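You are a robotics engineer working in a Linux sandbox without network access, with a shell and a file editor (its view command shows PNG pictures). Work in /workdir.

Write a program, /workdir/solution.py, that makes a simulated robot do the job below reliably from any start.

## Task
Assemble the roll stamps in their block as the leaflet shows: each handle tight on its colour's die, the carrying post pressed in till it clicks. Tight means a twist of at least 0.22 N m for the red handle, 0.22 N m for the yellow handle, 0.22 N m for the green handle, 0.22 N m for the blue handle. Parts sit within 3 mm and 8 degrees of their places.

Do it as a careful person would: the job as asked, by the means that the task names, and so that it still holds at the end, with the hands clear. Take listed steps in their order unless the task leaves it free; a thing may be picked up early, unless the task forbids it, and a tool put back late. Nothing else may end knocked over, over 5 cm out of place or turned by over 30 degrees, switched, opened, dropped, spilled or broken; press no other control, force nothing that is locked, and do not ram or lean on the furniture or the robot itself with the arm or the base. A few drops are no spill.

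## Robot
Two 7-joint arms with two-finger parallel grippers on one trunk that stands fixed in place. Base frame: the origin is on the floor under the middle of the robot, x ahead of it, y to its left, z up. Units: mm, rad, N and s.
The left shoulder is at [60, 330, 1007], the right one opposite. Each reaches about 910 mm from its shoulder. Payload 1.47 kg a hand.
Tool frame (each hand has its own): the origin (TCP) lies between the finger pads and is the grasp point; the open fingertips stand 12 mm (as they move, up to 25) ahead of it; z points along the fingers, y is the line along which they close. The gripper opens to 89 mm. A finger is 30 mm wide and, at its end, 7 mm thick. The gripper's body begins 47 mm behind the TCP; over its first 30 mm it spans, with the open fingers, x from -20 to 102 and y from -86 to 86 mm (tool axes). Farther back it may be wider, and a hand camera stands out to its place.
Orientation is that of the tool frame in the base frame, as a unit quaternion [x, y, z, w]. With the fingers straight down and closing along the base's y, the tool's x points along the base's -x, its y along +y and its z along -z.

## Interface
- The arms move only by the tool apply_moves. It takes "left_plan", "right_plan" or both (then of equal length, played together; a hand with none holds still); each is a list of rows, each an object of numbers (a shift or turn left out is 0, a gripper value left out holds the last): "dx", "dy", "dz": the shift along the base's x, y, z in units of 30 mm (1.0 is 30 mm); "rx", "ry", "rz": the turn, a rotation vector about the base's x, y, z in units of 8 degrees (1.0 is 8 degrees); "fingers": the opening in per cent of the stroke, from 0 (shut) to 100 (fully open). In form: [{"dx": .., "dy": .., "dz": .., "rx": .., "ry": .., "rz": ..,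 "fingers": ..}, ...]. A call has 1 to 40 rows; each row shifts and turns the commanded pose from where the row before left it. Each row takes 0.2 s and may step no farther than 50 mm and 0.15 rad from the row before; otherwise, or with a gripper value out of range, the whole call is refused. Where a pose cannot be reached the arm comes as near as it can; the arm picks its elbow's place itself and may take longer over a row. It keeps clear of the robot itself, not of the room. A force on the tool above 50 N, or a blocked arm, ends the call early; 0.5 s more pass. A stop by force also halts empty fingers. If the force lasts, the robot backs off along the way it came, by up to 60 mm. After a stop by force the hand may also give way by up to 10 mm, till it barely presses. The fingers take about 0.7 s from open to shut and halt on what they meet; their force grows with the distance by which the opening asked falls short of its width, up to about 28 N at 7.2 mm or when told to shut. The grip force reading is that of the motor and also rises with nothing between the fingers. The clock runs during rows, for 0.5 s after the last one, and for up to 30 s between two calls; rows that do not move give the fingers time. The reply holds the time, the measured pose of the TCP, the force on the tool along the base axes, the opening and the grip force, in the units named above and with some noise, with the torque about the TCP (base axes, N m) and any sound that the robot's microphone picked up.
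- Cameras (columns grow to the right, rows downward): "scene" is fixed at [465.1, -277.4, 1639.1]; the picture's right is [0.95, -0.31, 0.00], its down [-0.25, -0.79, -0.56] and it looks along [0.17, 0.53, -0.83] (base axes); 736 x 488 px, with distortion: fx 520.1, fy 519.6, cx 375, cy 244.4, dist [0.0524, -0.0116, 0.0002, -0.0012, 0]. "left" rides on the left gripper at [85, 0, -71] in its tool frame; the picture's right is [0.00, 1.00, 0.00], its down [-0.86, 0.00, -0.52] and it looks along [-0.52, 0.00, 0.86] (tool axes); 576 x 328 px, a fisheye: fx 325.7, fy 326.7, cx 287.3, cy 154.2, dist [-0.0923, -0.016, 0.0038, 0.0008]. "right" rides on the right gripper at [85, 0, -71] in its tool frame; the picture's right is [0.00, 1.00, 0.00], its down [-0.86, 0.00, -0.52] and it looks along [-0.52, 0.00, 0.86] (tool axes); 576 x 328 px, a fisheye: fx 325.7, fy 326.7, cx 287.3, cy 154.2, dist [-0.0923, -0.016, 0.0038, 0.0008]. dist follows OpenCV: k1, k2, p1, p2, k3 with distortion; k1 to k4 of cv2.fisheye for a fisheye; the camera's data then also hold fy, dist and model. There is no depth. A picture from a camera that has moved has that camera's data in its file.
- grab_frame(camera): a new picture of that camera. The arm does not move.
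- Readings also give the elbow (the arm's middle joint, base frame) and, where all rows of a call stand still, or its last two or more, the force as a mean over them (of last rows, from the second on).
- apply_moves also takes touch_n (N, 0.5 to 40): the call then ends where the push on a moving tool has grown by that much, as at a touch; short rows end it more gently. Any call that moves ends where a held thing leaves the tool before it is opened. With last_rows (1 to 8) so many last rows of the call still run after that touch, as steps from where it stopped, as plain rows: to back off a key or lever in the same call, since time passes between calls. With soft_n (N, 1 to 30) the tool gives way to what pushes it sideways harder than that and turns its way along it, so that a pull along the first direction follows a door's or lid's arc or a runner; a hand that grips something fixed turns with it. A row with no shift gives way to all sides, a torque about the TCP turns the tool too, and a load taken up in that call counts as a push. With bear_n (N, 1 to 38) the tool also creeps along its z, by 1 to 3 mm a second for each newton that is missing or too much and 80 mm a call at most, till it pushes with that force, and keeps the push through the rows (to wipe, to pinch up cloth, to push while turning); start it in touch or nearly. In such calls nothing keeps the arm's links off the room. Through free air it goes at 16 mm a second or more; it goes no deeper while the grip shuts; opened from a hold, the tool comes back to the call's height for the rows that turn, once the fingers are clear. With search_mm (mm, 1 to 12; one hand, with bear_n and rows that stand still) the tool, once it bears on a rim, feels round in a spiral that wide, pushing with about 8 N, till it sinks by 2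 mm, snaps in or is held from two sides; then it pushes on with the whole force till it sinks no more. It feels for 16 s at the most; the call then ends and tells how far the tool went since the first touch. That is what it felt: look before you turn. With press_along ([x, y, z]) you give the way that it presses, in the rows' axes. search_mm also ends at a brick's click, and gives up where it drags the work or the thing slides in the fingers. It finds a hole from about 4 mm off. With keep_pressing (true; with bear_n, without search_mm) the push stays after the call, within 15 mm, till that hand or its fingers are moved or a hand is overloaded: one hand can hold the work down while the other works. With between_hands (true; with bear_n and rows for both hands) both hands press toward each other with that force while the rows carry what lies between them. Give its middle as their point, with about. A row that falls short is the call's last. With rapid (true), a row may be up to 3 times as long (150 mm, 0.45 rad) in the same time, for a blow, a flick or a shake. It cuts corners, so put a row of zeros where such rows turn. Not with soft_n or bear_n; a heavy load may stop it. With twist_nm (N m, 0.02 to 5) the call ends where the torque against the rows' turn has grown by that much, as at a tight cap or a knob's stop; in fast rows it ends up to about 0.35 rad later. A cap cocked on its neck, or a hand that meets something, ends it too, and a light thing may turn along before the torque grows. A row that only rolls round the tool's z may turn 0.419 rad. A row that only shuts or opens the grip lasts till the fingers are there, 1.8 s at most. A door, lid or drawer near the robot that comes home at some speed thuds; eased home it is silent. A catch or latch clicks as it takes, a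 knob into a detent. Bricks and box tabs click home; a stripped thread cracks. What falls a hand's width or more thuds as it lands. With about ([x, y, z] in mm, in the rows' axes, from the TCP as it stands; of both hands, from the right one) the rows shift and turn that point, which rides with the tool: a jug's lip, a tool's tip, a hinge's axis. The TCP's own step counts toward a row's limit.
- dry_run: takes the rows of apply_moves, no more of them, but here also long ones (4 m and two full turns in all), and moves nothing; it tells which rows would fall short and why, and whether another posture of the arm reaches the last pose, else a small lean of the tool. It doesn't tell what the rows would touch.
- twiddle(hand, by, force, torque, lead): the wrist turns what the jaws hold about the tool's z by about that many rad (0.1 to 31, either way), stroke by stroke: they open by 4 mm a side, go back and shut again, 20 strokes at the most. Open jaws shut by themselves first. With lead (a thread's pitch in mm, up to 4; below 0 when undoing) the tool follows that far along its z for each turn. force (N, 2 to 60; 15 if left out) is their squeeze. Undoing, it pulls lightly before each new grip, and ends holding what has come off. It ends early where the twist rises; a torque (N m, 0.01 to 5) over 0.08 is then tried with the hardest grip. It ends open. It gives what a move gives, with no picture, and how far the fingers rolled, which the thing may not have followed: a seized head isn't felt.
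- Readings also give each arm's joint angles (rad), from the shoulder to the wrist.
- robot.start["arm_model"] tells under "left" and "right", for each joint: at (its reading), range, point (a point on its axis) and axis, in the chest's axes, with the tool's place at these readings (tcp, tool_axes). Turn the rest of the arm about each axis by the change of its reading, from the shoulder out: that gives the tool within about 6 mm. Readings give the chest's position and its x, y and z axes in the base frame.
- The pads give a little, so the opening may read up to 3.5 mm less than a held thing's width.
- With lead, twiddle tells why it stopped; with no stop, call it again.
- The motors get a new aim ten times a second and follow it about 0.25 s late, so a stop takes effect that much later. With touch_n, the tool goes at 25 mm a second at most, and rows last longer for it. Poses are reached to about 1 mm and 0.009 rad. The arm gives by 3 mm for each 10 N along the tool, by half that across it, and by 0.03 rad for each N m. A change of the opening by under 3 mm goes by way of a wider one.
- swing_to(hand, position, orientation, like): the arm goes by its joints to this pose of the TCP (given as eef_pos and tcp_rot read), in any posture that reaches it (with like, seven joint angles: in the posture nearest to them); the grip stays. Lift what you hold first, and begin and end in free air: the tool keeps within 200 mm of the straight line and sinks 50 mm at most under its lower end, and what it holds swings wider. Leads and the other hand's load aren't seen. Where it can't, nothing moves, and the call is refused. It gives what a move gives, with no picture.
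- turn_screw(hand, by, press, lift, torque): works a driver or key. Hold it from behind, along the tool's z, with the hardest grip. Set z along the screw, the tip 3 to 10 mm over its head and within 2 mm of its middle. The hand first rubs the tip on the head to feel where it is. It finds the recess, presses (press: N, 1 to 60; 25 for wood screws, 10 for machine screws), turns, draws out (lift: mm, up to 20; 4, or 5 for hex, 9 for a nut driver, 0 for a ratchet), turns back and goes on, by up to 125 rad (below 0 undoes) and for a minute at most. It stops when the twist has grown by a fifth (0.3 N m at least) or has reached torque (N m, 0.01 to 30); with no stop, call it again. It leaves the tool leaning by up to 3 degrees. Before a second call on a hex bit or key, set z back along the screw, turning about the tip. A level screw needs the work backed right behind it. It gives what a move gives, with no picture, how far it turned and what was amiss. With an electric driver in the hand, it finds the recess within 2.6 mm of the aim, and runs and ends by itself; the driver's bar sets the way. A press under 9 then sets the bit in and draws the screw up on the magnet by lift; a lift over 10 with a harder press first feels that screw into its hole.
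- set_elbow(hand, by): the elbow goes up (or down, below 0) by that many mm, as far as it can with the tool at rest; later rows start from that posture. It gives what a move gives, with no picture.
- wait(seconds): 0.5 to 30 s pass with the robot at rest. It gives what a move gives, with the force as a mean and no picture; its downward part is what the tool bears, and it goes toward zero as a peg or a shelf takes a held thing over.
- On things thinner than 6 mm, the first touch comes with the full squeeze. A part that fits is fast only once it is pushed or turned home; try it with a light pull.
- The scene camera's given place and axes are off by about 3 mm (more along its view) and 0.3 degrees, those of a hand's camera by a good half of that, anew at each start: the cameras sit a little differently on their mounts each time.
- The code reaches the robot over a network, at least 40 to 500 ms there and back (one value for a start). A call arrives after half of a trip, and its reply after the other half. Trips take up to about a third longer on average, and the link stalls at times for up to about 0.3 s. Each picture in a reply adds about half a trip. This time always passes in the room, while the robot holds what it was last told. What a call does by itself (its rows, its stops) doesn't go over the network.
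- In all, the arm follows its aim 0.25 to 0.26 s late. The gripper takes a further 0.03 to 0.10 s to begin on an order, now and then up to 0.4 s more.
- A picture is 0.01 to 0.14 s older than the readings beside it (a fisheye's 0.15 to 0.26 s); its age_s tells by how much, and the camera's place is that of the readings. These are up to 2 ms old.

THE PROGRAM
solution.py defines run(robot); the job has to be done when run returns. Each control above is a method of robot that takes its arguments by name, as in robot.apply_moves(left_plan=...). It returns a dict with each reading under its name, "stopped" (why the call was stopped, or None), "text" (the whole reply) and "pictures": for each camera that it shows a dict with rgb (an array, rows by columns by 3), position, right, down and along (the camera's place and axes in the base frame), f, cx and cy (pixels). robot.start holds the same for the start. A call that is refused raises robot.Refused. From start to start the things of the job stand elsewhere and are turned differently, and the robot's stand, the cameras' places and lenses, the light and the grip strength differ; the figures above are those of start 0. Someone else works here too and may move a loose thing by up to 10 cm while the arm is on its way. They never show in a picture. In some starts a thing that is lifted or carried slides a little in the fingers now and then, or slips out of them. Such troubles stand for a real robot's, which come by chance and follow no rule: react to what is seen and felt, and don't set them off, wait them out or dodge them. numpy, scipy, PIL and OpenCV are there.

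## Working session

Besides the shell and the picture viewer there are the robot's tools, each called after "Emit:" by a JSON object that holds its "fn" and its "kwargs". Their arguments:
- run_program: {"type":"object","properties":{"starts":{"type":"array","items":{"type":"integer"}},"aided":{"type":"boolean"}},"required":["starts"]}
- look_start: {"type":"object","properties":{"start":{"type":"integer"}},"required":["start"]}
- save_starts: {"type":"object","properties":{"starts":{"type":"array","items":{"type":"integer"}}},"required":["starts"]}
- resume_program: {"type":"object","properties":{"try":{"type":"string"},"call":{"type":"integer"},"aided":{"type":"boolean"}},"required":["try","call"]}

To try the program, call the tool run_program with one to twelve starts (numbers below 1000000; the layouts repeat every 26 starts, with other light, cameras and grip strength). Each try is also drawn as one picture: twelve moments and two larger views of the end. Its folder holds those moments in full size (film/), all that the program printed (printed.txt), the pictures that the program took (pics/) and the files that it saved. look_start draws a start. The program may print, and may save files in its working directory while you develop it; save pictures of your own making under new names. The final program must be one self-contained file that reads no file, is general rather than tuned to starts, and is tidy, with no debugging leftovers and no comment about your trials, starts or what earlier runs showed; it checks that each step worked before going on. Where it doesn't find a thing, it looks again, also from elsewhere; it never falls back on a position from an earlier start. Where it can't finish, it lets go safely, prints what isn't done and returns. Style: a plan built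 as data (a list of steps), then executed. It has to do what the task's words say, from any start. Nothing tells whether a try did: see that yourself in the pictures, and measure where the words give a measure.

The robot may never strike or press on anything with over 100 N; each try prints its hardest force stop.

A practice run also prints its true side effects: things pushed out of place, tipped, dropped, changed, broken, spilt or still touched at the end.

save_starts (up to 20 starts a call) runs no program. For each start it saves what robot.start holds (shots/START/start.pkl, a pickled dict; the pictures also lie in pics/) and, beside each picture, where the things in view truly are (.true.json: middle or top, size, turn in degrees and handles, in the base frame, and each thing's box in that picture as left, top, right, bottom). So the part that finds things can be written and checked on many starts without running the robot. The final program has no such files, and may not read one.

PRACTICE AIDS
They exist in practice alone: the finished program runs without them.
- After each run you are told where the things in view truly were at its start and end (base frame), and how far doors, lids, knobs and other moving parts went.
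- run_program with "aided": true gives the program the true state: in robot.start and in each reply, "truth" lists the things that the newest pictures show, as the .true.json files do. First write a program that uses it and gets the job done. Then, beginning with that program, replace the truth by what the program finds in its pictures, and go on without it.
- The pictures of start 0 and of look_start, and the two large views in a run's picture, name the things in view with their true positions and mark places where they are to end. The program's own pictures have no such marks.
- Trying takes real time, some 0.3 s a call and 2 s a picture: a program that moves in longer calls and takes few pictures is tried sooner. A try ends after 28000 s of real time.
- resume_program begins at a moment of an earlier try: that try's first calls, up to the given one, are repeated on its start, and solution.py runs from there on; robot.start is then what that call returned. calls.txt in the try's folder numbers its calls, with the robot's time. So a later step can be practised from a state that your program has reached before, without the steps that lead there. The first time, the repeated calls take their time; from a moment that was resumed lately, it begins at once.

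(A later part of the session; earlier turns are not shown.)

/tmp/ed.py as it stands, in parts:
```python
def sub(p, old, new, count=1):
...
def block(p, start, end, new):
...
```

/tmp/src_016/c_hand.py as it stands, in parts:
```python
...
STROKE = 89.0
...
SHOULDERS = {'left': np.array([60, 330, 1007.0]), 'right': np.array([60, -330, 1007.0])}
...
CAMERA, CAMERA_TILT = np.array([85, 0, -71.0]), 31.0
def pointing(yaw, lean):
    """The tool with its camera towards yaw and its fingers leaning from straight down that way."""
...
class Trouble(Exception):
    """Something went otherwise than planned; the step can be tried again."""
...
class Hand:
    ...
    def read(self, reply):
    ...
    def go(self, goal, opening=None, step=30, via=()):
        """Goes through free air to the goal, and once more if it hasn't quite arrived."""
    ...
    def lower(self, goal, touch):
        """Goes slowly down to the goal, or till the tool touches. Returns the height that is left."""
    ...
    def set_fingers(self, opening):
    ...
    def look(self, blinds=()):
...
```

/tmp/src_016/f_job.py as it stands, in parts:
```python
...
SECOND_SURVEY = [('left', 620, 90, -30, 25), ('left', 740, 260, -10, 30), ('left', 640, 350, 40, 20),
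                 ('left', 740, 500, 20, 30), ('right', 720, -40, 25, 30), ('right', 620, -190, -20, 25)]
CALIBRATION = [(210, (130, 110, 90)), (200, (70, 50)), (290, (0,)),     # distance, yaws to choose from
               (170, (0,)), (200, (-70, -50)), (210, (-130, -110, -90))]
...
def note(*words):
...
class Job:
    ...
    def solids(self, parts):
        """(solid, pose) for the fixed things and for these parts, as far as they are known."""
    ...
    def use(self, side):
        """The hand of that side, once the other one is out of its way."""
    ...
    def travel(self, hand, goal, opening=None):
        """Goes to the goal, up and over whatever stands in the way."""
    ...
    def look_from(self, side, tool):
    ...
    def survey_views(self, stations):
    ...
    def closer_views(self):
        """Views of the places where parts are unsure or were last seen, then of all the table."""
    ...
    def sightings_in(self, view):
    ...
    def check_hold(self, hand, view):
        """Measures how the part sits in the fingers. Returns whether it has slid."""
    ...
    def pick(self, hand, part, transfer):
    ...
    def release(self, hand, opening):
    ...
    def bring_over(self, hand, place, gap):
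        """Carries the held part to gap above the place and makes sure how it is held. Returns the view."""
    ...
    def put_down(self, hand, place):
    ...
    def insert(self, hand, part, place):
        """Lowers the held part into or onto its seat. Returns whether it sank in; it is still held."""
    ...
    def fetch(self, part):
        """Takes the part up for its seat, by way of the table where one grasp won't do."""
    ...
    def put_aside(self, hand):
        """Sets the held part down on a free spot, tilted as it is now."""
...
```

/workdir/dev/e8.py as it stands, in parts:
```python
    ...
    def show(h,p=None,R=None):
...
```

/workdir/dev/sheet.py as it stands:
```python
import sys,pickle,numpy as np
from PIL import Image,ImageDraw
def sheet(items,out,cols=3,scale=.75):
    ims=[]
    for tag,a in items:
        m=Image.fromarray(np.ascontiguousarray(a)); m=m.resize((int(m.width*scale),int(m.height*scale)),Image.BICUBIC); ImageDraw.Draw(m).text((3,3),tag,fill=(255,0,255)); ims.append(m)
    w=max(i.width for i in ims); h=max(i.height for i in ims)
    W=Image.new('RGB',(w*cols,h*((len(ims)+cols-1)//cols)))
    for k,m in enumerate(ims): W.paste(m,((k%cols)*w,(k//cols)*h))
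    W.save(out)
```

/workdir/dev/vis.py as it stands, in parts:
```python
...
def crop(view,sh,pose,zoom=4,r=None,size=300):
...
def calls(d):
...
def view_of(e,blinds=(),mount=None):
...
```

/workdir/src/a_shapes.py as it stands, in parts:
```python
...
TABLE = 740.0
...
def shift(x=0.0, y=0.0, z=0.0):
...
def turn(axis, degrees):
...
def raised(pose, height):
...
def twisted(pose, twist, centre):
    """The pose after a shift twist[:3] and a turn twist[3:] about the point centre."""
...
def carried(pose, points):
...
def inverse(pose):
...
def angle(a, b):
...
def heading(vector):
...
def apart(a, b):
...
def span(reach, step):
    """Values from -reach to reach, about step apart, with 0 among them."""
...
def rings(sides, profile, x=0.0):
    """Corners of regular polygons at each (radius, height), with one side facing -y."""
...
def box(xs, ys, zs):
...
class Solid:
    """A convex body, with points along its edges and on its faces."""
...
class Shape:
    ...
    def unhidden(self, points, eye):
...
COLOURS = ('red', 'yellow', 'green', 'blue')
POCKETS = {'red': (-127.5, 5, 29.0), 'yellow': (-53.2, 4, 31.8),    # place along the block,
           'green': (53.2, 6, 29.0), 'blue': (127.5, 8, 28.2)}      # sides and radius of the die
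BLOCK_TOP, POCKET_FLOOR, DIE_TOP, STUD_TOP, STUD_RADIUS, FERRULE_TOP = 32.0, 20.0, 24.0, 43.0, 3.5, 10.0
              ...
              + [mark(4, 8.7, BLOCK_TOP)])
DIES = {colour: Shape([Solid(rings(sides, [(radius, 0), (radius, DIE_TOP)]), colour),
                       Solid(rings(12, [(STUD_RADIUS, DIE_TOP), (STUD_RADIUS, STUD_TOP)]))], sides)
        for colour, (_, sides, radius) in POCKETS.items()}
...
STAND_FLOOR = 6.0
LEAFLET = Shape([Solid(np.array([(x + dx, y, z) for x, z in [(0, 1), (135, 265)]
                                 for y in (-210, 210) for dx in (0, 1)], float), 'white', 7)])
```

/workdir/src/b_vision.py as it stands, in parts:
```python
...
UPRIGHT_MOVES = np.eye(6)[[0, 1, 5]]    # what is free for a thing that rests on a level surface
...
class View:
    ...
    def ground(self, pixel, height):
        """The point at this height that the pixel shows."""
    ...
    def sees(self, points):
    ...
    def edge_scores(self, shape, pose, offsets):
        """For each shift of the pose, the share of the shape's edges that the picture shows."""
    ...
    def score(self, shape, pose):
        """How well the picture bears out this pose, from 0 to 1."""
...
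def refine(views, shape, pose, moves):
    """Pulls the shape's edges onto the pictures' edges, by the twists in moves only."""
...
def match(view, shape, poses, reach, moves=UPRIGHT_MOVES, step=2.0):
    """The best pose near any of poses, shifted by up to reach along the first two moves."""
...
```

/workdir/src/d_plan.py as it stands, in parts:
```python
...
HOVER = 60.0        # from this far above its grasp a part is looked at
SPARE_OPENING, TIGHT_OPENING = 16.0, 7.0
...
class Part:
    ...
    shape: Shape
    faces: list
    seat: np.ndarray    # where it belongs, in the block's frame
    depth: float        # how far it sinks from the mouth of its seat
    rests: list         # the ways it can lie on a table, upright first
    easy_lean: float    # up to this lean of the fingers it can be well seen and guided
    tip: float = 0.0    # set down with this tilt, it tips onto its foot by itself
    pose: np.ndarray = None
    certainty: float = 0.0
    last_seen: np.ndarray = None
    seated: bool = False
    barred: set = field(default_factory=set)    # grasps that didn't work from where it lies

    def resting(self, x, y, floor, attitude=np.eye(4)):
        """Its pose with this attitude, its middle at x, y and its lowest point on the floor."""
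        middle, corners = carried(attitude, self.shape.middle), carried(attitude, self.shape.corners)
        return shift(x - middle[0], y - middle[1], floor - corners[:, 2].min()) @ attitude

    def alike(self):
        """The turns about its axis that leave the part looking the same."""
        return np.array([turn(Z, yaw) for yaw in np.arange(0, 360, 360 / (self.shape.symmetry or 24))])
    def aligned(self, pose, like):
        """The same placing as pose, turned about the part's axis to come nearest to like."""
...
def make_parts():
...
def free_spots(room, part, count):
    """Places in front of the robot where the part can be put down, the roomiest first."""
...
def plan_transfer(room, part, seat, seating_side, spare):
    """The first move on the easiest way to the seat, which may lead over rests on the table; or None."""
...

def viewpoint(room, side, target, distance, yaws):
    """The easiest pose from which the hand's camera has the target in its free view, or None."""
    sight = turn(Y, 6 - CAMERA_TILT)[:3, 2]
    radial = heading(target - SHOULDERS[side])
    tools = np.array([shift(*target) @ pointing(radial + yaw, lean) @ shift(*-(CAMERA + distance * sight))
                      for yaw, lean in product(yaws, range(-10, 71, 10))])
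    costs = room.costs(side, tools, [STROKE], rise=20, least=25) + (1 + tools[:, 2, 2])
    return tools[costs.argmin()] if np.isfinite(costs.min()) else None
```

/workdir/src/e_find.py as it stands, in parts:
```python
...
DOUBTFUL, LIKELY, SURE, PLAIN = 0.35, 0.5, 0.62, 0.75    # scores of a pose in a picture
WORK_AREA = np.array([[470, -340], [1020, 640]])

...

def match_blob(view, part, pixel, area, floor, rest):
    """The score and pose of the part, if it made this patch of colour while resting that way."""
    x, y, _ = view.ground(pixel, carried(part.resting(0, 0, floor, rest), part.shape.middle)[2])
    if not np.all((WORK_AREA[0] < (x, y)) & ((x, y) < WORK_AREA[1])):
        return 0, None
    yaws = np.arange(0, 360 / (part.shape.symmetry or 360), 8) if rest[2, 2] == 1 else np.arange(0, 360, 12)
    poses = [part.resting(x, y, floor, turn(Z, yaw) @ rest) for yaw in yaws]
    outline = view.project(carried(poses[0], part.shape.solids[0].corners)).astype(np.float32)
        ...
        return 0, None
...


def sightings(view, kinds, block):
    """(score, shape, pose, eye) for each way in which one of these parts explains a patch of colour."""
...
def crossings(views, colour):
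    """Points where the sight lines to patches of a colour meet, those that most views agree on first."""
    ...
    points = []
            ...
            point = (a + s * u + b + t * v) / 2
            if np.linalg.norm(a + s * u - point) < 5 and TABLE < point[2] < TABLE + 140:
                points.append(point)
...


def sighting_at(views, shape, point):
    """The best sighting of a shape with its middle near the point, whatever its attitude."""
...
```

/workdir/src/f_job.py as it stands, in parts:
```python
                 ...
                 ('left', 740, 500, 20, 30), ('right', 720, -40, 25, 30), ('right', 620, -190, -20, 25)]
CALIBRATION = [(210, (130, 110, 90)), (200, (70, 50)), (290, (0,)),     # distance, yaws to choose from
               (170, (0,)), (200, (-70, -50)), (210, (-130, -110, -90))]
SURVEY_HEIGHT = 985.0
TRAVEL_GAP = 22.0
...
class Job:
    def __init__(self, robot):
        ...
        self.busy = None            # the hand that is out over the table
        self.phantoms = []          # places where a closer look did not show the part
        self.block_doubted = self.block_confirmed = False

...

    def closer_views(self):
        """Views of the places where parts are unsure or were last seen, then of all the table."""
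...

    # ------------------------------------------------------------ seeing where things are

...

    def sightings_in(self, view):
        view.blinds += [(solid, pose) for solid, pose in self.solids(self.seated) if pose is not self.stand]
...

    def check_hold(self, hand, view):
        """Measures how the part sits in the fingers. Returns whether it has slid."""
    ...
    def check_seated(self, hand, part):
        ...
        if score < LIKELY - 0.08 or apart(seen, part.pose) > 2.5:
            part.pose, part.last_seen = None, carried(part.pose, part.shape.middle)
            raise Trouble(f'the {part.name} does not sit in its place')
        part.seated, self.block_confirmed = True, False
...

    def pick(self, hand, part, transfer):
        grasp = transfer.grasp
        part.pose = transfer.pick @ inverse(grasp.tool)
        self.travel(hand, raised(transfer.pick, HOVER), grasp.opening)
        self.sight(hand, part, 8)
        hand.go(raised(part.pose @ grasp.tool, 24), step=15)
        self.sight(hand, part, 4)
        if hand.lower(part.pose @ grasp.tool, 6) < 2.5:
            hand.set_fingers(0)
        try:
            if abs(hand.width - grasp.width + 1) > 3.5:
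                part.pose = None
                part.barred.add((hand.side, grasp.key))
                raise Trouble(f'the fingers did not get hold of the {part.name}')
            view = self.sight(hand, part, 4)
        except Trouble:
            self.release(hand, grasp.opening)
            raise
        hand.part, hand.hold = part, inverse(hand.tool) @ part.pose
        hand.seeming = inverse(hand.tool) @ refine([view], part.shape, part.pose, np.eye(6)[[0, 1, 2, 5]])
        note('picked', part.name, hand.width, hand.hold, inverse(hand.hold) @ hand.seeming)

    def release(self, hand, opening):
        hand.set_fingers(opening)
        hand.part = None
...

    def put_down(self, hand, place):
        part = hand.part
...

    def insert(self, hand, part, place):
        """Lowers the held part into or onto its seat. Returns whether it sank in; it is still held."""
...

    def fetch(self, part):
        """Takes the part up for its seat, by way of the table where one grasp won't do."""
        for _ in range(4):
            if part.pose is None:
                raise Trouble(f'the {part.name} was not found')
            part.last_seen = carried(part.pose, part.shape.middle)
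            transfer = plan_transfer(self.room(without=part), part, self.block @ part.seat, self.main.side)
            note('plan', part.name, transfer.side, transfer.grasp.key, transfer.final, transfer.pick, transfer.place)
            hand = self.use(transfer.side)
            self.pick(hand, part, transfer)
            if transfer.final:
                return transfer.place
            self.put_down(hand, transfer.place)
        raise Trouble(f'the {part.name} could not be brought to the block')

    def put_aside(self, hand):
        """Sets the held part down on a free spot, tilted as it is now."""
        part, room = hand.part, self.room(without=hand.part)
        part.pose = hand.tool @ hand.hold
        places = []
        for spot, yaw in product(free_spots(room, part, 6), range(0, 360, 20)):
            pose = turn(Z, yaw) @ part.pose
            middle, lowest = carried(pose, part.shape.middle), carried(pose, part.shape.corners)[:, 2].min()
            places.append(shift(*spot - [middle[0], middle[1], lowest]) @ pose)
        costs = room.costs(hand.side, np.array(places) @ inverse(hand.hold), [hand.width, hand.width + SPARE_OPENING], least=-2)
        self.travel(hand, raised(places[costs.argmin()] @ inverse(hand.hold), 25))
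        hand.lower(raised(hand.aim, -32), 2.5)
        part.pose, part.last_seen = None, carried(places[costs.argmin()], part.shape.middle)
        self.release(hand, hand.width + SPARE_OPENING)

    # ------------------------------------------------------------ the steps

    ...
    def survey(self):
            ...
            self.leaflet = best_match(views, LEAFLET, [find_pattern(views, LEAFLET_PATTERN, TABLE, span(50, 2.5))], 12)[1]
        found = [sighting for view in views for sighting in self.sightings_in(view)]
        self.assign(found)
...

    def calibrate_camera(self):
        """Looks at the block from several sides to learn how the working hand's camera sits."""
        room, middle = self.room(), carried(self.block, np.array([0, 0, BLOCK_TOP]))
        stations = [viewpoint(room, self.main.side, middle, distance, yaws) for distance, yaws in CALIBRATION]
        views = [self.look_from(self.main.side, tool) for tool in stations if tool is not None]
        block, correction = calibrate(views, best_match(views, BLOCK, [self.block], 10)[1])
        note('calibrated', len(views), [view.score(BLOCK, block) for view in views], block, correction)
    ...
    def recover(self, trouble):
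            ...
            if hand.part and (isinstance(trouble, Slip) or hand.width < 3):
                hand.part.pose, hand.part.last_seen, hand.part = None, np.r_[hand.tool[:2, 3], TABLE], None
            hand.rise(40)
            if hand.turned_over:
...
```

```bash
cd /workdir && cat dev/debug.py dev/vis.py dev/show.py dev/ed.py dev/t1.py; ls runs | tail -20
```

```text
# ---- practice only: log to files
import pickle as _pk, time as _time, traceback as _tb
_log = open('log.txt', 'w'); _state = dict(n=0, clock=0, pics=0, job=None); _run = run; _Job = Job
def _fmt(w):
    if isinstance(w, np.ndarray) and w.shape == (4, 4):
        return '<%s|%s>' % (' '.join('%.1f' % v for v in w[:3, 3]), ' '.join('%.1f' % v for v in np.degrees(Rotation.from_matrix(w[:3, :3]).as_rotvec())))
    if isinstance(w, (np.ndarray, list, tuple)): return '[' + ' '.join(_fmt(v) for v in w) + ']'
    return '%.2f' % w if isinstance(w, (float, np.floating)) else str(w)
def note(*words):
    _log.write('%d %.0fs p%d ' % (_state['n'], _state['clock'], _state['pics']) + ' '.join(map(_fmt, words)) + '\n'); _log.flush()
class Job(_Job):
    def __init__(self, robot):
        super().__init__(robot); _state['job'] = self
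class _Spy:
    def __init__(s, r): s.r = r; s.start = r.start; s.Refused = r.Refused; s.f = open('calls.pkl', 'wb'); s.last = r.start
    def __getattr__(s, name):
        def call(**kw):
            _state['n'] += 1
            rep = getattr(s.r, name)(**kw); job = _state['job']
            if 'clock' in rep: _state['clock'] = rep['clock']
            rec = {k: v for k, v in rep.items() if k != 'pictures'}
            extra = {}
            if name == 'grab_frame':
                _state['pics'] += 1; pic = dict(list(rep['pictures'].values())[0]); pic['rgb'] = cv2.imencode('.png', np.ascontiguousarray(pic['rgb']))[1]
                h = job.hands.get(kw['camera'])
                extra = dict(pic=pic, block=job.block, leaflet=job.leaflet, parts={n: (p.pose, p.seated) for n, p in job.parts.items()})
                if h: extra.update(tool=h.tool, width=h.width, mount=h.mount, held=h.part and h.part.name, hold=h.hold, aim=h.aim, seeming=h.seeming)
            elif rep.get('heard') or (rep.get('stopped') and 'touch_n' not in kw and 'twist_nm' not in kw) or 'out of reach' in rep['text']:
                note('   reply', rep.get('heard'), rep.get('stopped'), 'OUT OF REACH' * ('out of reach' in rep['text']))
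            _pk.dump((_state['n'], name, kw, rec, extra), s.f); s.f.flush()
            return rep
        return call
def run(robot):
    t0 = _time.process_time()
    try: _run(_Spy(robot))
    except Exception: note('CRASH', _tb.format_exc()); print(_tb.format_exc()[-400:])
    note('END cpu', _time.process_time() - t0)
import sys,pickle,time,json,glob; sys.path.insert(0,'/workdir/dev')
from sheet import sheet
from cam0 import load
for _f in sorted(glob.glob('/workdir/src/*.py')): exec(compile(open(_f).read(),_f,'exec'))
def shape_of(n):
    c=n.split()[0]
    return BLOCK if 'block' in n else DIES[c] if n.endswith('die') else HANDLES[c] if n.endswith('handle') else FERRULE if n=='ferrule' else POST if 'post' in n else None
def draw(view,items,zoom=1,col=(255,0,255),img=None):
    im=cv2.resize((view.rgb if img is None else img).clip(0,255).astype(np.uint8),None,fx=zoom,fy=zoom,interpolation=cv2.INTER_CUBIC)
    for sh,pose in items:
        for u,v in view.project(view.outline(sh,pose)[0]): cv2.circle(im,(int(round((u+.5)*zoom-.5)),int(round((v+.5)*zoom-.5))),1 if zoom>2 else 0,col,-1)
    return im
def crop(view,sh,pose,zoom=4,r=None,size=300):
    c=view.project(carried(pose,sh.corners)); m=(c.min(0)+c.max(0))/2; r=r or np.ptp(c,axis=0).max()*.65; zoom=max(1,int(round(size/2/r)))
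    im=draw(view,[(sh,pose)],zoom); a=cv2.getRectSubPix(im,(int(2*r*zoom),)*2,tuple(float(x) for x in np.round(m*zoom))); return cv2.resize(a,(size,size),interpolation=cv2.INTER_AREA)
def masks(view):
    im=np.zeros(view.rgb.shape,np.uint8)+90
    for k,c in dict(dark=(0,0,0),white=(255,255,255),brown=(140,70,30),red=(255,0,0),yellow=(255,230,0),green=(0,200,0),blue=(0,60,255)).items(): im[view.colours[k]]=c
    return im
def tool_of(rd,h):
    T=shift(*rd[h+'_eef_pos']); T[:3,:3]=Rotation.from_quat(rd[h+'_tcp_rot']).as_matrix(); return T
def calls(d):
    f=open(d+'/calls.pkl','rb'); out=[]
    while True:
        try: out.append(pickle.load(f))
        except Exception: return out
def view_of(e,blinds=(),mount=None):
    pic=dict(e['pic']); pic['rgb']=cv2.imdecode(pic['rgb'],1)
    return View(pic,e['tool']@(e['mount'] if mount is None else mount),[*(finger_blinds(e['tool'],e['width']) if 'tool' in e else []),*blinds])
def fmt(w): return '<%s|%s>'%(' '.join('%.1f'%v for v in w[:3,3]),' '.join('%.1f'%v for v in np.degrees(Rotation.from_matrix(w[:3,:3]).as_rotvec())))
np.set_printoptions(suppress=True,linewidth=200)
exec(open('/workdir/dev/vis.py').read())
# show.py run p1 p2 ...  : pictures (numbered as in the log) with the believed poses before the picture was used
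d=sys.argv[1]; want=[int(a) for a in sys.argv[2:] if a[0]!='-']; zoom=2 if '-z' in sys.argv else 1
pics=[(n,rep,e) for n,name,kw,rep,e in calls(d) if name=='grab_frame']
P={p.name:p for p in make_parts()}; ims=[]
for k in want:
    n,rep,e=pics[k-1]; v=view_of(e)
    items=[(BLOCK,e['block'])] if e['block'] is not None else []
    for name,(pose,seated) in e['parts'].items():
        if name==e.get('held'): items.append((P[name].shape,e['tool']@e['hold']))
        elif pose is not None: items.append((P[name].shape,pose))
    im=draw(v,[] if '-n' in sys.argv else [(s,p) for s,p in items if len(v.outline(s,p)[0])],zoom)
    cv2.putText(im,'p%d'%k,(3,14),0,.5,(255,0,255)); ims.append(im)
    if '-t' in sys.argv:
        print('p%d'%k,e.get('held'),e.get('held') and carried(e['tool']@e['hold'],np.array([0,0,np.ptp(P[e['held']].shape.corners[:,2])/2])).round(1))
        for t in rep.get('truth',[]):
            if e.get('held') and e['held'].split()[-1] in t['name'] and 'centre' in t and np.linalg.norm(np.array(t['centre'])-e['tool'][:3,3])<70: print('   ',{k:v for k,v in t.items() if k not in('box','size')})
c=2 if zoom==2 or len(ims)<=4 else 3
while len(ims)%c and len(ims)>1: ims.append(ims[0]*0)
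cv2.imwrite('/workdir/pics/show.png',np.vstack([np.hstack(ims[i:i+c]) for i in range(0,len(ims),c)])[...,::-1])
def sub(p, old, new, count=1):
    p='/workdir/src/'+p; s=open(p).read(); assert old in s, (p, old[:60]); open(p,'w').write(s.replace(old,new,count))
def block(p, start, end, new):
    p='/workdir/src/'+p; s=open(p).read(); a=s.index(start); b=s.index(end,a) if end else len(s); open(p,'w').write(s[:a]+new+s[b:])
exec(open('/workdir/dev/vis.py').read())
C=calls('runs/016_start4'); pics=[e for n,name,kw,rep,e in C if name=='grab_frame']
views=[view_of(pics[k-1]) for k in (35,36,37,38,39,40,49,50)]
P={p.name:p for p in make_parts()}; part=P['green die']; blk=pics[45]['block']
for v in views:
    for sc,sh,pose,eye in sightings(v,[part],blk): print('%.2f tilt %.0f'%(sc,angle(pose[:3,2],Z)),carried(pose,sh.middle).round(1),end=' | ')
    print()
t=time.time()
for pt in crossings(views,'green'):
    sc,sh,pose,eye=sighting_at(views,part.shape,pt); print(pt.round(),'%.2f tilt %.0f'%(sc,angle(pose[:3,2],Z)),carried(pose,sh.middle).round(1),time.time()-t)
008_start2
008_start3
008_start4
008_start5
008_start6
008_start7
008_start8
009_start2
010_start2
011_start1
012_start1
013_start1
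013_start3
013_start7
014_start3
014_start4
015_start3
016_start3
016_start4
016_start8
```

View /workdir/start0/pics/000_scene.png

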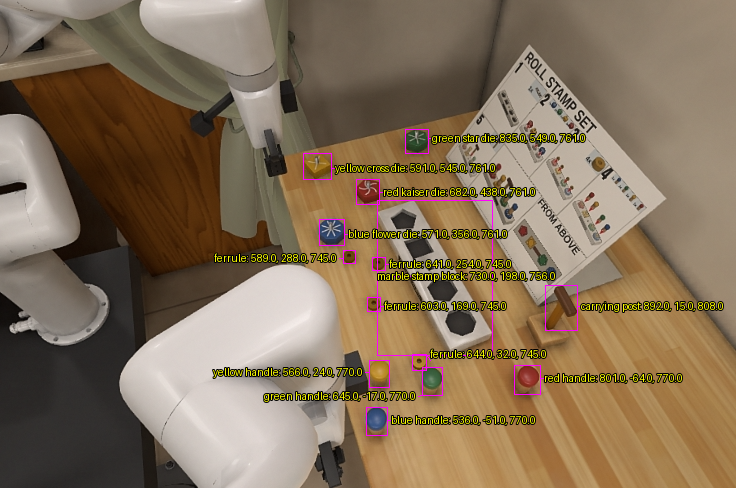

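```bash
cd /workdir && cat > dev/t2.py <<'EOF'
exec(open('/workdir/dev/vis.py').read())
C=calls('runs/016_start4'); pp=[(rep,e) for n,name,kw,rep,e in C if name=='grab_frame']
print(len(pp))
for t in pp[48][0].get('truth',[]):
    if 'green' in t['name'] and 'die' in t['name']: print({k:v for k,v in t.items() if k!='box'})
views=[view_of(pp[k-1][1]) for k in (35,36,37,38,39,40,49,50)]
P={p.name:p for p in make_parts()}; part=P['green die']; blk=pp[45][1]['block']
pt=crossings(views,'green')[0]
sc,sh,pose,eye=sighting_at(views,part.shape,pt); print(sc,angle(pose[:3,2],Z),carried(pose,np.array([0,0,21.5])),carried(pose,sh.corners)[:,2].min())
ims=[]
for v in views:
    if v.sees(pt[None])[0]:
        ims.append(np.vstack([crop(v,sh,pose),]))
        print('%.2f'%v.score(sh,pose),end=' ')
cv2.imwrite('pics/show.png',np.hstack(ims)[...,::-1])
EOF
python3 dev/t2.py
```

```text
72
{'name': 'green star die', 'centre': [841.0, 406.0, 758.0], 'size': [58.0, 50.0, 43.0], 'yaw': 66.0, 'tilt': 139, 'foot_top_z': [717.0, 799.0]}
0.7202035296833521 135.2958968439391 [840.02489854 405.15466179 754.92365481] 734.5149916443785
0.45 0.26 0.70 0.47 0.41 0.73 0.74 
```

View /workdir/pics/show.png

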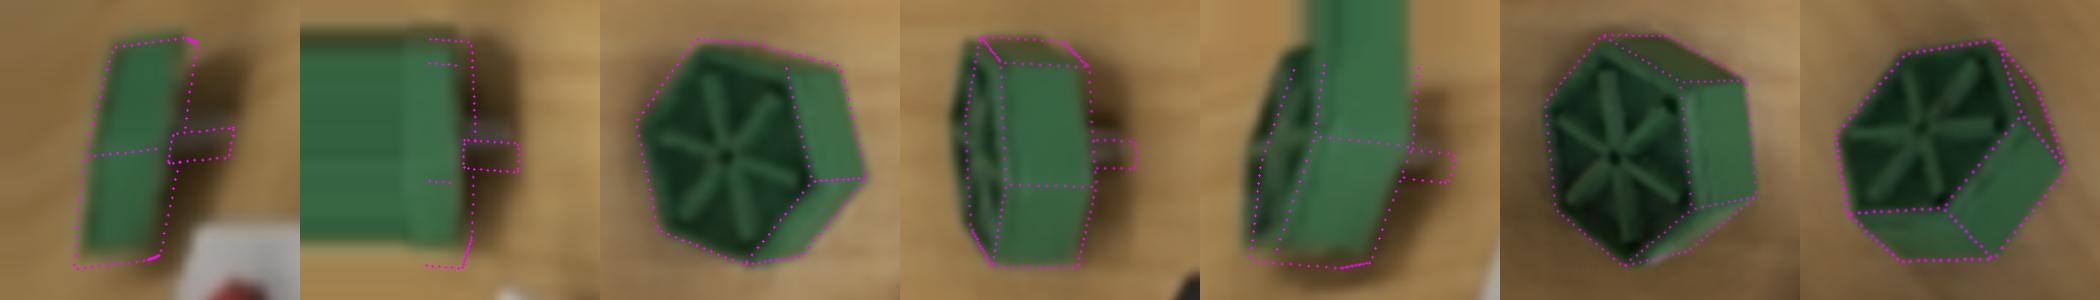

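```bash
cd /workdir && cat > dev/t2.py <<'EOF'
exec(open('/workdir/dev/vis.py').read())
C=calls('runs/016_start4'); pp=[(rep,e) for n,name,kw,rep,e in C if name=='grab_frame']
views=[view_of(pp[k-1][1]) for k in (38,39,49,50)]
P={p.name:p for p in make_parts()}; part=P['green die']; blk=pp[45][1]['block']
pt=crossings(views,'green')[0]
sc,sh,pose,eye=sighting_at(views,part.shape,pt)
yaw=heading(pose[:3,2])
for low in (0,2,3,4,5):
    sh=Shape([Solid(rings(6,[(29,low),(29,24)]),'green'),Solid(rings(12,[(3.5,24),(3.5,43)]))],6)
    p0=part.resting(*carried(pose,part.shape.middle)[:2],TABLE,turn(Z,yaw+90)@part.rests[2])
    r=[match(v,sh,[p0],5) for v in views]
    p=refine(views,sh,r[-1][1],UPRIGHT_MOVES)
    g=refine(views,sh,refine(views,sh,p,np.eye(6)),np.eye(6))
    print(low,[round(float(s),2) for s,_ in r],[round(float(v.score(sh,p)),2) for v in views],carried(p,21.5*Z).round(1),'| free',[round(float(v.score(sh,g)),2) for v in views],carried(g,21.5*Z).round(1),angle(g[:3,2],Z).round())
    if low==3: ims=[crop(v,sh,p,size=400) for v in views]
cv2.imwrite('pics/show.png',np.hstack(ims)[...,::-1])
EOF
python3 dev/t2.py
```

```text
0 [0.59, 0.59, 0.65, 0.64] [0.59, 0.6, 0.64, 0.64] [840.4 406.4 758.5] | free [0.68, 0.58, 0.73, 0.68] [840.5 405.4 757.8] 135.0
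2 [0.63, 0.62, 0.75, 0.68] [0.63, 0.6, 0.75, 0.67] [840.3 406.3 758.5] | free [0.64, 0.6, 0.73, 0.67] [840.4 406.4 759.1] 139.0
3 [0.65, 0.59, 0.77, 0.7] [0.64, 0.56, 0.77, 0.7] [840.3 406.4 758.5] | free [0.65, 0.59, 0.76, 0.7] [840.4 406.8 760.2] 140.0
4 [0.66, 0.59, 0.77, 0.71] [0.65, 0.5, 0.78, 0.73] [840.3 406.5 758.5] | free [0.66, 0.57, 0.78, 0.72] [840.3 407.2 760.6] 142.0
5 [0.68, 0.46, 0.75, 0.73] [0.66, 0.46, 0.76, 0.7] [840.3 406.4 758.5] | free [0.67, 0.56, 0.77, 0.74] [840.1 407.5 761.1] 143.0
```

View /workdir/pics/show.png

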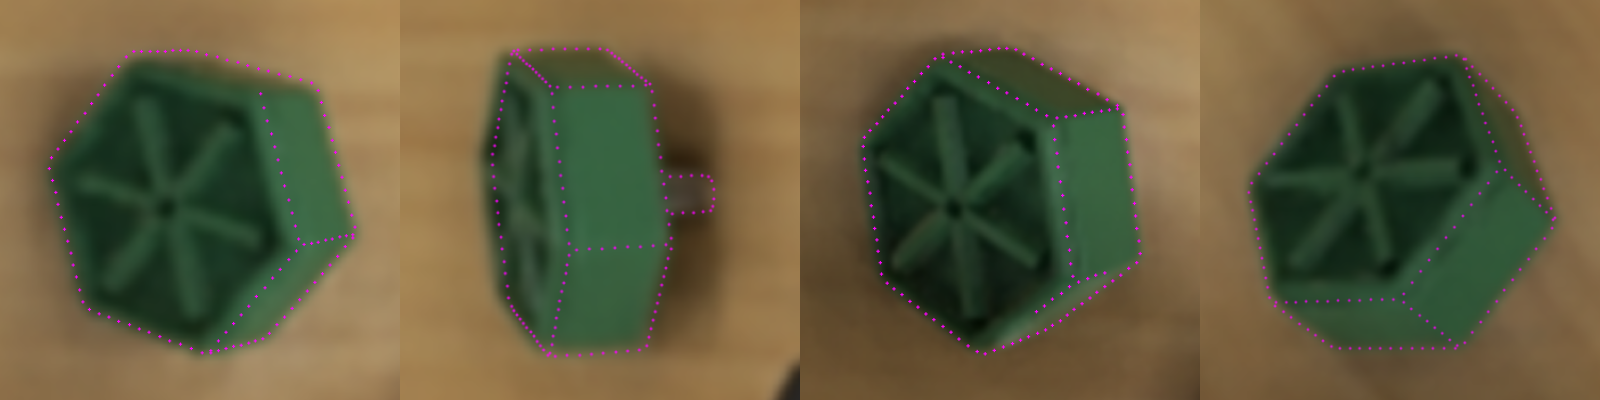

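```bash
cd /workdir && cat > dev/t3.py <<'EOF'
exec(open('/workdir/dev/vis.py').read())
def die(c,low,inset):
    _,s,r=POCKETS[c]
    if low==0: return DIES[c]
    return Shape([Solid(rings(s,[(r,low),(r,24)]),c),Solid(rings(12,[(3.5,24),(3.5,43)]))]+([Solid(rings(s,[(r-inset,0),(r-inset,low)]))] if inset else []),s)
V={(l,i):{c:die(c,l,i) for c in COLOURS} for l,i in [(0,0),(2,0),(3,0),(3,2.5),(2.5,2.5),(4,0)]}
out={k:[] for k in V}
for run in ('016_start3','016_start8','016_start4'):
    pp=[(rep,e) for n,name,kw,rep,e in calls('runs/'+run) if name=='grab_frame']
    for rep,e in pp[12:36]:
        if e.get('held') or e['width']<60: continue
        for c in COLOURS:
            p,seated=e['parts'][c+' die']
            if p is None or seated or np.linalg.norm(p[:3,3]-e['tool'][:3,3])>110 or abs(p[2,3]-740)>1: continue
            v=view_of(e); ref=None
            for k in V:
                s,q=match(v,V[k][c],[p],3); ref=q if ref is None else ref
                g=refine([v],V[k][c],q,np.eye(6)[[0,1,2,5]])
                out[k].append((s,apart(q,ref),g[2,3]-740))
for k,o in out.items(): o=np.array(o); print(k,len(o),'score',o[:,0].mean().round(3),o[:,0].min().round(2),'moved',o[:,1].mean().round(2),'free z',o[:,2].mean().round(2),o[:,2].std().round(2))
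EOF
python3 dev/t3.py
```

```text
(0, 0) 25 score 0.721 0.36 moved 0.0 free z -0.79 1.27
(2, 0) 25 score 0.719 0.43 moved 0.22 free z -0.5 0.87
(3, 0) 25 score 0.711 0.41 moved 0.2 free z -0.6 1.23
(3, 2.5) 25 score 0.714 0.41 moved 0.21 free z -0.62 1.16
(2.5, 2.5) 25 score 0.719 0.42 moved 0.23 free z -0.53 1.06
(4, 0) 25 score 0.699 0.39 moved 0.25 free z -0.69 1.46
```

```bash
cd /workdir && cp -r src /tmp/src_mid && cat > /tmp/e1.py <<'EOF'
exec(open('/workdir/dev/ed.py').read())
sub('a_shapes.py', """DIES = {colour: Shape([Solid(rings(sides, [(radius, 0), (radius, DIE_TOP)]), colour),
""", """DIES = {colour: Shape([Solid(rings(sides, [(radius, 2.5), (radius, DIE_TOP)]), colour),
                       Solid(rings(sides, [(radius - 2.5, 0), (radius - 2.5, 2.5)])),
""")
sub('d_plan.py', """    certainty: float = 0.0
    last_seen: np.ndarray = None
    seated: bool = False
    barred: set = field(default_factory=set)    # grasps that didn't work from where it lies
""", """    sure: bool = False
    seated: bool = False
    last_seen: np.ndarray = None
    barred: set = field(default_factory=set)    # grasps that didn't work from where it lies

    @property
    def middle(self):
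        return carried(self.pose, self.shape.middle)

    def lose(self):
        \"\"\"Keeps no more of its pose than a place to look at first.\"\"\"
        if self.pose is not None:
            self.last_seen, self.pose, self.sure = self.middle, None, False
""")
block('d_plan.py', 'def viewpoint(', None, '''def viewpoints(room, side, target, stations):
    """For each (distances, yaws) within reach: the easiest pose from which the hand's camera sees the target."""
    sight, radial, found = turn(Y, 6 - CAMERA_TILT)[:3, 2], heading(target - SHOULDERS[side]), []
    for distances, yaws in stations:
        for distance in distances:
            tools = np.array([shift(*target) @ pointing(radial + yaw, lean) @ shift(*-(CAMERA + distance * sight))
                              for yaw, lean in product(yaws, range(-10, 71, 10))])
            costs = room.costs(side, tools, [STROKE], rise=20, least=25) + (1 + tools[:, 2, 2])
            if np.isfinite(costs.min()):
                found.append(tools[costs.argmin()])
                break
    return found


''')
sub('e_find.py', """def match_blob(view""", """def within_work_area(point):
    return np.all((WORK_AREA[0] < point) & (point < WORK_AREA[1]))


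def match_blob(view""")
sub('e_find.py', "WORK_AREA = np.array([[470, -340], [1020, 640]])", "WORK_AREA = np.array([[470, -340, TABLE], [1020, 640, TABLE + 140]])")
sub('e_find.py', """    x, y, _ = view.ground(pixel, carried(part.resting(0, 0, floor, rest), part.shape.middle)[2])
    if not np.all((WORK_AREA[0] < (x, y)) & ((x, y) < WORK_AREA[1])):
""", """    x, y, _ = point = view.ground(pixel, carried(part.resting(0, 0, floor, rest), part.shape.middle)[2])
    if not within_work_area(point):
""")
sub('e_find.py', "< 5 and TABLE < point[2] < TABLE + 140:", "< 5 and within_work_area(point):")
block('e_find.py', 'def sighting_at(', None, '''def agreement(views, shape, pose):
    """How well several views bear out a pose; the better views count for more."""
    return np.average(sorted(view.score(shape, pose) for view in views), weights=np.arange(len(views)) + 1)


def any_attitudes(views, shape, point):
    """Rough poses, of whatever attitude, for a shape with its middle near the point."""
    rolls, across, around = np.arange(0, 360 / (shape.symmetry or 360), 15), span(6, 1.5), box(*[span(6, 1.5)] * 3)
    poses = [shift(*point) @ turn(Z, yaw) @ turn(Y, tilt) @ turn(Z, roll - yaw) @ shift(*-shape.middle)
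             for tilt, roll in product(range(0, 166, 15), rolls)
             for yaw in np.arange(0, 360, 15 / max(np.sin(np.radians(tilt)), 0.04))]
    poses = [pose for pose in poses if carried(pose, shape.corners)[:, 2].min() > TABLE - 9]
    scores = [sum(view.edge_scores(shape, pose, box(across, across, [0]) @ view.camera[:3, :3].T).max()
                  for view in views) for pose in poses]
    return [shift(*around[sum(view.edge_scores(shape, poses[index], around) for view in views).argmax()]) @ poses[index]
            for index in np.argsort(scores)[-8:]]


def best_fit(views, part, near, block):
    """The score and pose of the part in close views from several sides; a level rest is preferred."""
    shape = part.shape
    level = [refine(views, shape, sighting[2], UPRIGHT_MOVES) for view in views for sighting in sightings(view, [part], block)]
    points = sorted(crossings(views, shape.colour), key=lambda point: np.linalg.norm(point - near))[:1]
    free = [refine(views, shape, refine(views, shape, pose, np.eye(6)), np.eye(6))
            for pose in level + [pose for point in points for pose in any_attitudes(views, shape, point)]]
    fits = [(agreement(views, shape, pose) - margin, pose) for poses, margin in [(level, 0), (free, 0.07)] for pose in poses]
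    return max(fits, key=lambda fit: fit[0], default=(0, None))


''')
F='f_job.py'
block(F, 'CALIBRATION = [', 'SURVEY_HEIGHT', '''CALIBRATION = [([210], [130, 110, 90]), ([200], [70, 50]), ([290], [0]),        # distances, yaws to choose from
               ([170], [0]), ([200], [-70, -50]), ([210], [-130, -110, -90])]
CLOSE_LOOKS = [([200, 260, 320], yaws) for yaws in ([70, 55, 40], [0], [-70, -55, -40])]
''')
sub(F, """        self.phantoms = []          # places where a closer look did not show the part
""", "")
block(F, '    def closer_views(', '    # ------------------------------------------------------------ seeing', '')
block(F, '    def sightings_in(', '    def check_hold(', '''    def account_for(self, views):
        """Tells the views what in them is known already."""
        for view in views:
            view.known = self.solids(part for part in self.parts.values() if part.sure)

    def explained(self, point, eye, gap):
        """Whether the point lies on or behind the leaflet or a part that has a pose."""
        things = [(LEAFLET, self.leaflet)] + [(part.shape, part.pose) for part in self.parts.values() if part.pose is not None]
        return any(np.linalg.norm(carried(pose, shape.skin) - point, axis=1).min() < gap
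                   or not shape.unhidden(carried(inverse(pose), point[None]), carried(inverse(pose), eye))[0]
                   for shape, pose in things)

    def assign(self, views):
        """Gives each missing part the pose of its best sighting."""
        self.account_for(views)
        kinds = {part.shape: part for part in self.loose if part.pose is None}.values()
        found = [sighting for view in views for sighting in sightings(view, kinds, self.block)]
        for score, shape, pose, eye in sorted(found, key=lambda sighting: -sighting[0]):
            part = next((part for part in self.loose if part.shape is shape and part.pose is None), None)
            if part and not self.explained(carried(pose, shape.middle), eye, 0.3 * np.ptp(shape.corners[:, 0]) + 6):
                part.pose, part.sure = pose, score > SURE and pose[2, 2] == 1 and part.last_seen is None
                note('assigned', part.name, score, pose)

    def locate(self, part, places):
        """Looks at one place after the other from several sides, till the part shows in whatever attitude."""
        for place in places:
            stations = {side: viewpoints(self.room(), side, place, CLOSE_LOOKS) for side in SHOULDERS}
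            side = max(SHOULDERS, key=lambda side: (len(stations[side]), side == self.main.side))
            views = [self.look_from(side, tool) for tool in stations[side]]
            self.account_for(views)
            for view in views:
                view.blinds += view.known
            score, pose = best_fit(views, part, place, self.block)
            note('locate', part.name, place, side, len(views), score, pose)
            if score > LIKELY:
                part.pose, part.sure = pose, True
                if part.last_seen is None or np.linalg.norm(part.middle - part.last_seen) > 8:
                    part.barred = set()
                return
        part.pose = None

    def find_parts(self, views):
        """Finds the loose parts that are not where they were, if anywhere."""
        for view in views:
            view.blinds += [(solid, pose) for solid, pose in self.solids(self.seated) if pose is not self.stand]
        for part in self.loose:
            if part.sure and not any(match(view, part.shape, [part.pose], 3)[0] > LIKELY
                                     for view in views if view.sees(part.middle[None])[0]):
                part.lose()
        self.assign(views)
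        for part in self.loose:
            if not part.sure:
                self.account_for(views)
                places = [point for point in crossings(views, part.shape.colour) if not self.explained(point, point + Z, 15)]
                places = [None if part.pose is None else part.middle, *places[:2], part.last_seen]
                self.locate(part, [place for place in places if place is not None])

    def sight(self, hand, part, reach):
        """Measures from close by where the part lies. Returns the view."""
        view, poses = hand.look(), [twisted(part.pose, np.r_[0, 0, 0, 0, 0, yaw], part.middle) for yaw in (0, -6, 6)]
        score, seen = match(view, part.shape, poses, reach)
        note('sight', part.name, score, inverse(part.pose) @ part.aligned(seen, part.pose))
        if score < LIKELY - 0.04:
            raise Trouble(f'the {part.name} is not where it was seen')
        part.pose = part.aligned(seen, part.pose)
        return view

''')
sub(F, """            part.pose, part.last_seen = None, carried(part.pose, part.shape.middle)
            raise Trouble(f'the {part.name} does not sit""", """            part.lose()
            raise Trouble(f'the {part.name} does not sit""")
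block(F, '    def pick(', '    def release(', '''    def pick(self, hand, part, transfer):
        grasp = transfer.grasp
        part.pose = transfer.pick @ inverse(grasp.tool)
        try:
            self.travel(hand, raised(transfer.pick, HOVER), grasp.opening)
            self.sight(hand, part, 8)
            hand.go(raised(part.pose @ grasp.tool, 24), step=15)
            self.sight(hand, part, 4)
            if hand.lower(part.pose @ grasp.tool, 6) > 2.5:
                raise Trouble(f'the fingers met something on their way to the {part.name}')
            hand.set_fingers(0)
            if abs(hand.width - grasp.width + 1) > 3.5:
                raise Trouble(f'the fingers did not get hold of the {part.name}')
            view = self.sight(hand, part, 4)
        except Trouble:
            part.lose()
            part.barred.add((hand.side, grasp.key))
            hand.set_fingers(grasp.opening)
            raise
        hand.part, hand.hold = part, inverse(hand.tool) @ part.pose
        hand.seeming = inverse(hand.tool) @ refine([view], part.shape, part.pose, np.eye(6)[[0, 1, 2, 5]])
        note('picked', part.name, hand.width, hand.hold, inverse(hand.hold) @ hand.seeming)

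''')
block(F, '    def put_down(', '    def insert(', '''    def put_down(self, hand, transfer):
        part = hand.part
        self.bring_over(hand, transfer.place, 12)
        hand.lower(raised(transfer.place @ inverse(hand.hold), -4), 2.5)
        part.pose, part.barred = transfer.place, set()
        self.release(hand, transfer.grasp.opening)
        if transfer.ending == 'tip':
            part.sure = False
            self.locate(part, [part.middle])

''')
block(F, '    def fetch(', '    def put_aside(', '''    def fetch(self, part):
        """Takes the part up for its seat, by way of the table where one grasp won't do."""
        for _ in range(6):
            if part.pose is None:
                raise Trouble(f'the {part.name} was not found')
            room, seat = self.room(without=part), self.block @ part.seat
            transfer = (plan_transfer(room, part, seat, self.main.side, SPARE_OPENING)
                        or plan_transfer(room, part, seat, self.main.side, TIGHT_OPENING))
            if transfer is None:
                part.lose()
                part.barred = set()
                raise Trouble(f'there is no way to take the {part.name}')
            note('plan', part.name, transfer.side, transfer.grasp.key, transfer.ending, transfer.pick, transfer.place)
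            hand = self.use(transfer.side)
            self.pick(hand, part, transfer)
            if transfer.ending == 'seat':
                return transfer.place
            self.put_down(hand, transfer)
        raise Trouble(f'the {part.name} could not be brought to the block')

''')
block(F, '    def put_aside(', '    # ------------------------------------------------------------ the steps', '''    def put_aside(self, hand):
        """Sets the held part down on a free spot, tilted as it is now."""
        part, room = hand.part, self.room(without=hand.part)
        part.pose = hand.tool @ hand.hold
        places = np.array([part.resting(*spot, turn(Z, yaw) @ part.pose)
                           for spot, yaw in product(free_spots(room, part, 6), range(0, 360, 20))])
        costs = room.costs(hand.side, places @ inverse(hand.hold), [hand.width, hand.width + SPARE_OPENING], least=-2)
        part.pose = places[costs.argmin()]
        self.travel(hand, raised(part.pose @ inverse(hand.hold), 25))
        hand.lower(raised(hand.aim, -32), 2.5)
        self.release(hand, hand.width + SPARE_OPENING)
        part.sure = False
        self.locate(part, [part.middle])

''')
block(F, "        found = [sighting for view in views for sighting in self.sightings_in(view)]", '    def calibrate_camera', '''        self.find_parts(views)
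        if not all(part.sure for part in self.loose):
            self.find_parts(views + list(self.survey_views(SECOND_SURVEY)))
        post = self.parts['post']
        if self.stand is None and post.sure:
            self.stand = post.resting(*post.middle[:2], TABLE, turn(Z, heading(post.pose[:3, 0])))
            post.pose = raised(self.stand, STAND_FLOOR)

''')
sub(F, """        room, middle = self.room(), carried(self.block, np.array([0, 0, BLOCK_TOP]))
        stations = [viewpoint(room, self.main.side, middle, distance, yaws) for distance, yaws in CALIBRATION]
        views = [self.look_from(self.main.side, tool) for tool in stations if tool is not None]
""", """        stations = viewpoints(self.room(), self.main.side, carried(self.block, BLOCK_TOP * Z), CALIBRATION)
        views = [self.look_from(self.main.side, tool) for tool in stations]
""")
sub(F, """                hand.part.pose, hand.part.last_seen, hand.part = None, np.r_[hand.tool[:2, 3], TABLE], None
""", """                hand.part.pose = hand.part.resting(*hand.tool[:2, 3], TABLE)
                hand.part.lose()
                hand.part = None
""")
EOF
python3 /tmp/e1.py && dev/build.sh debug && grep -n "certainty\|phantom\|viewpoint(" src/*.py
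```

```text
1475 solution.py
```

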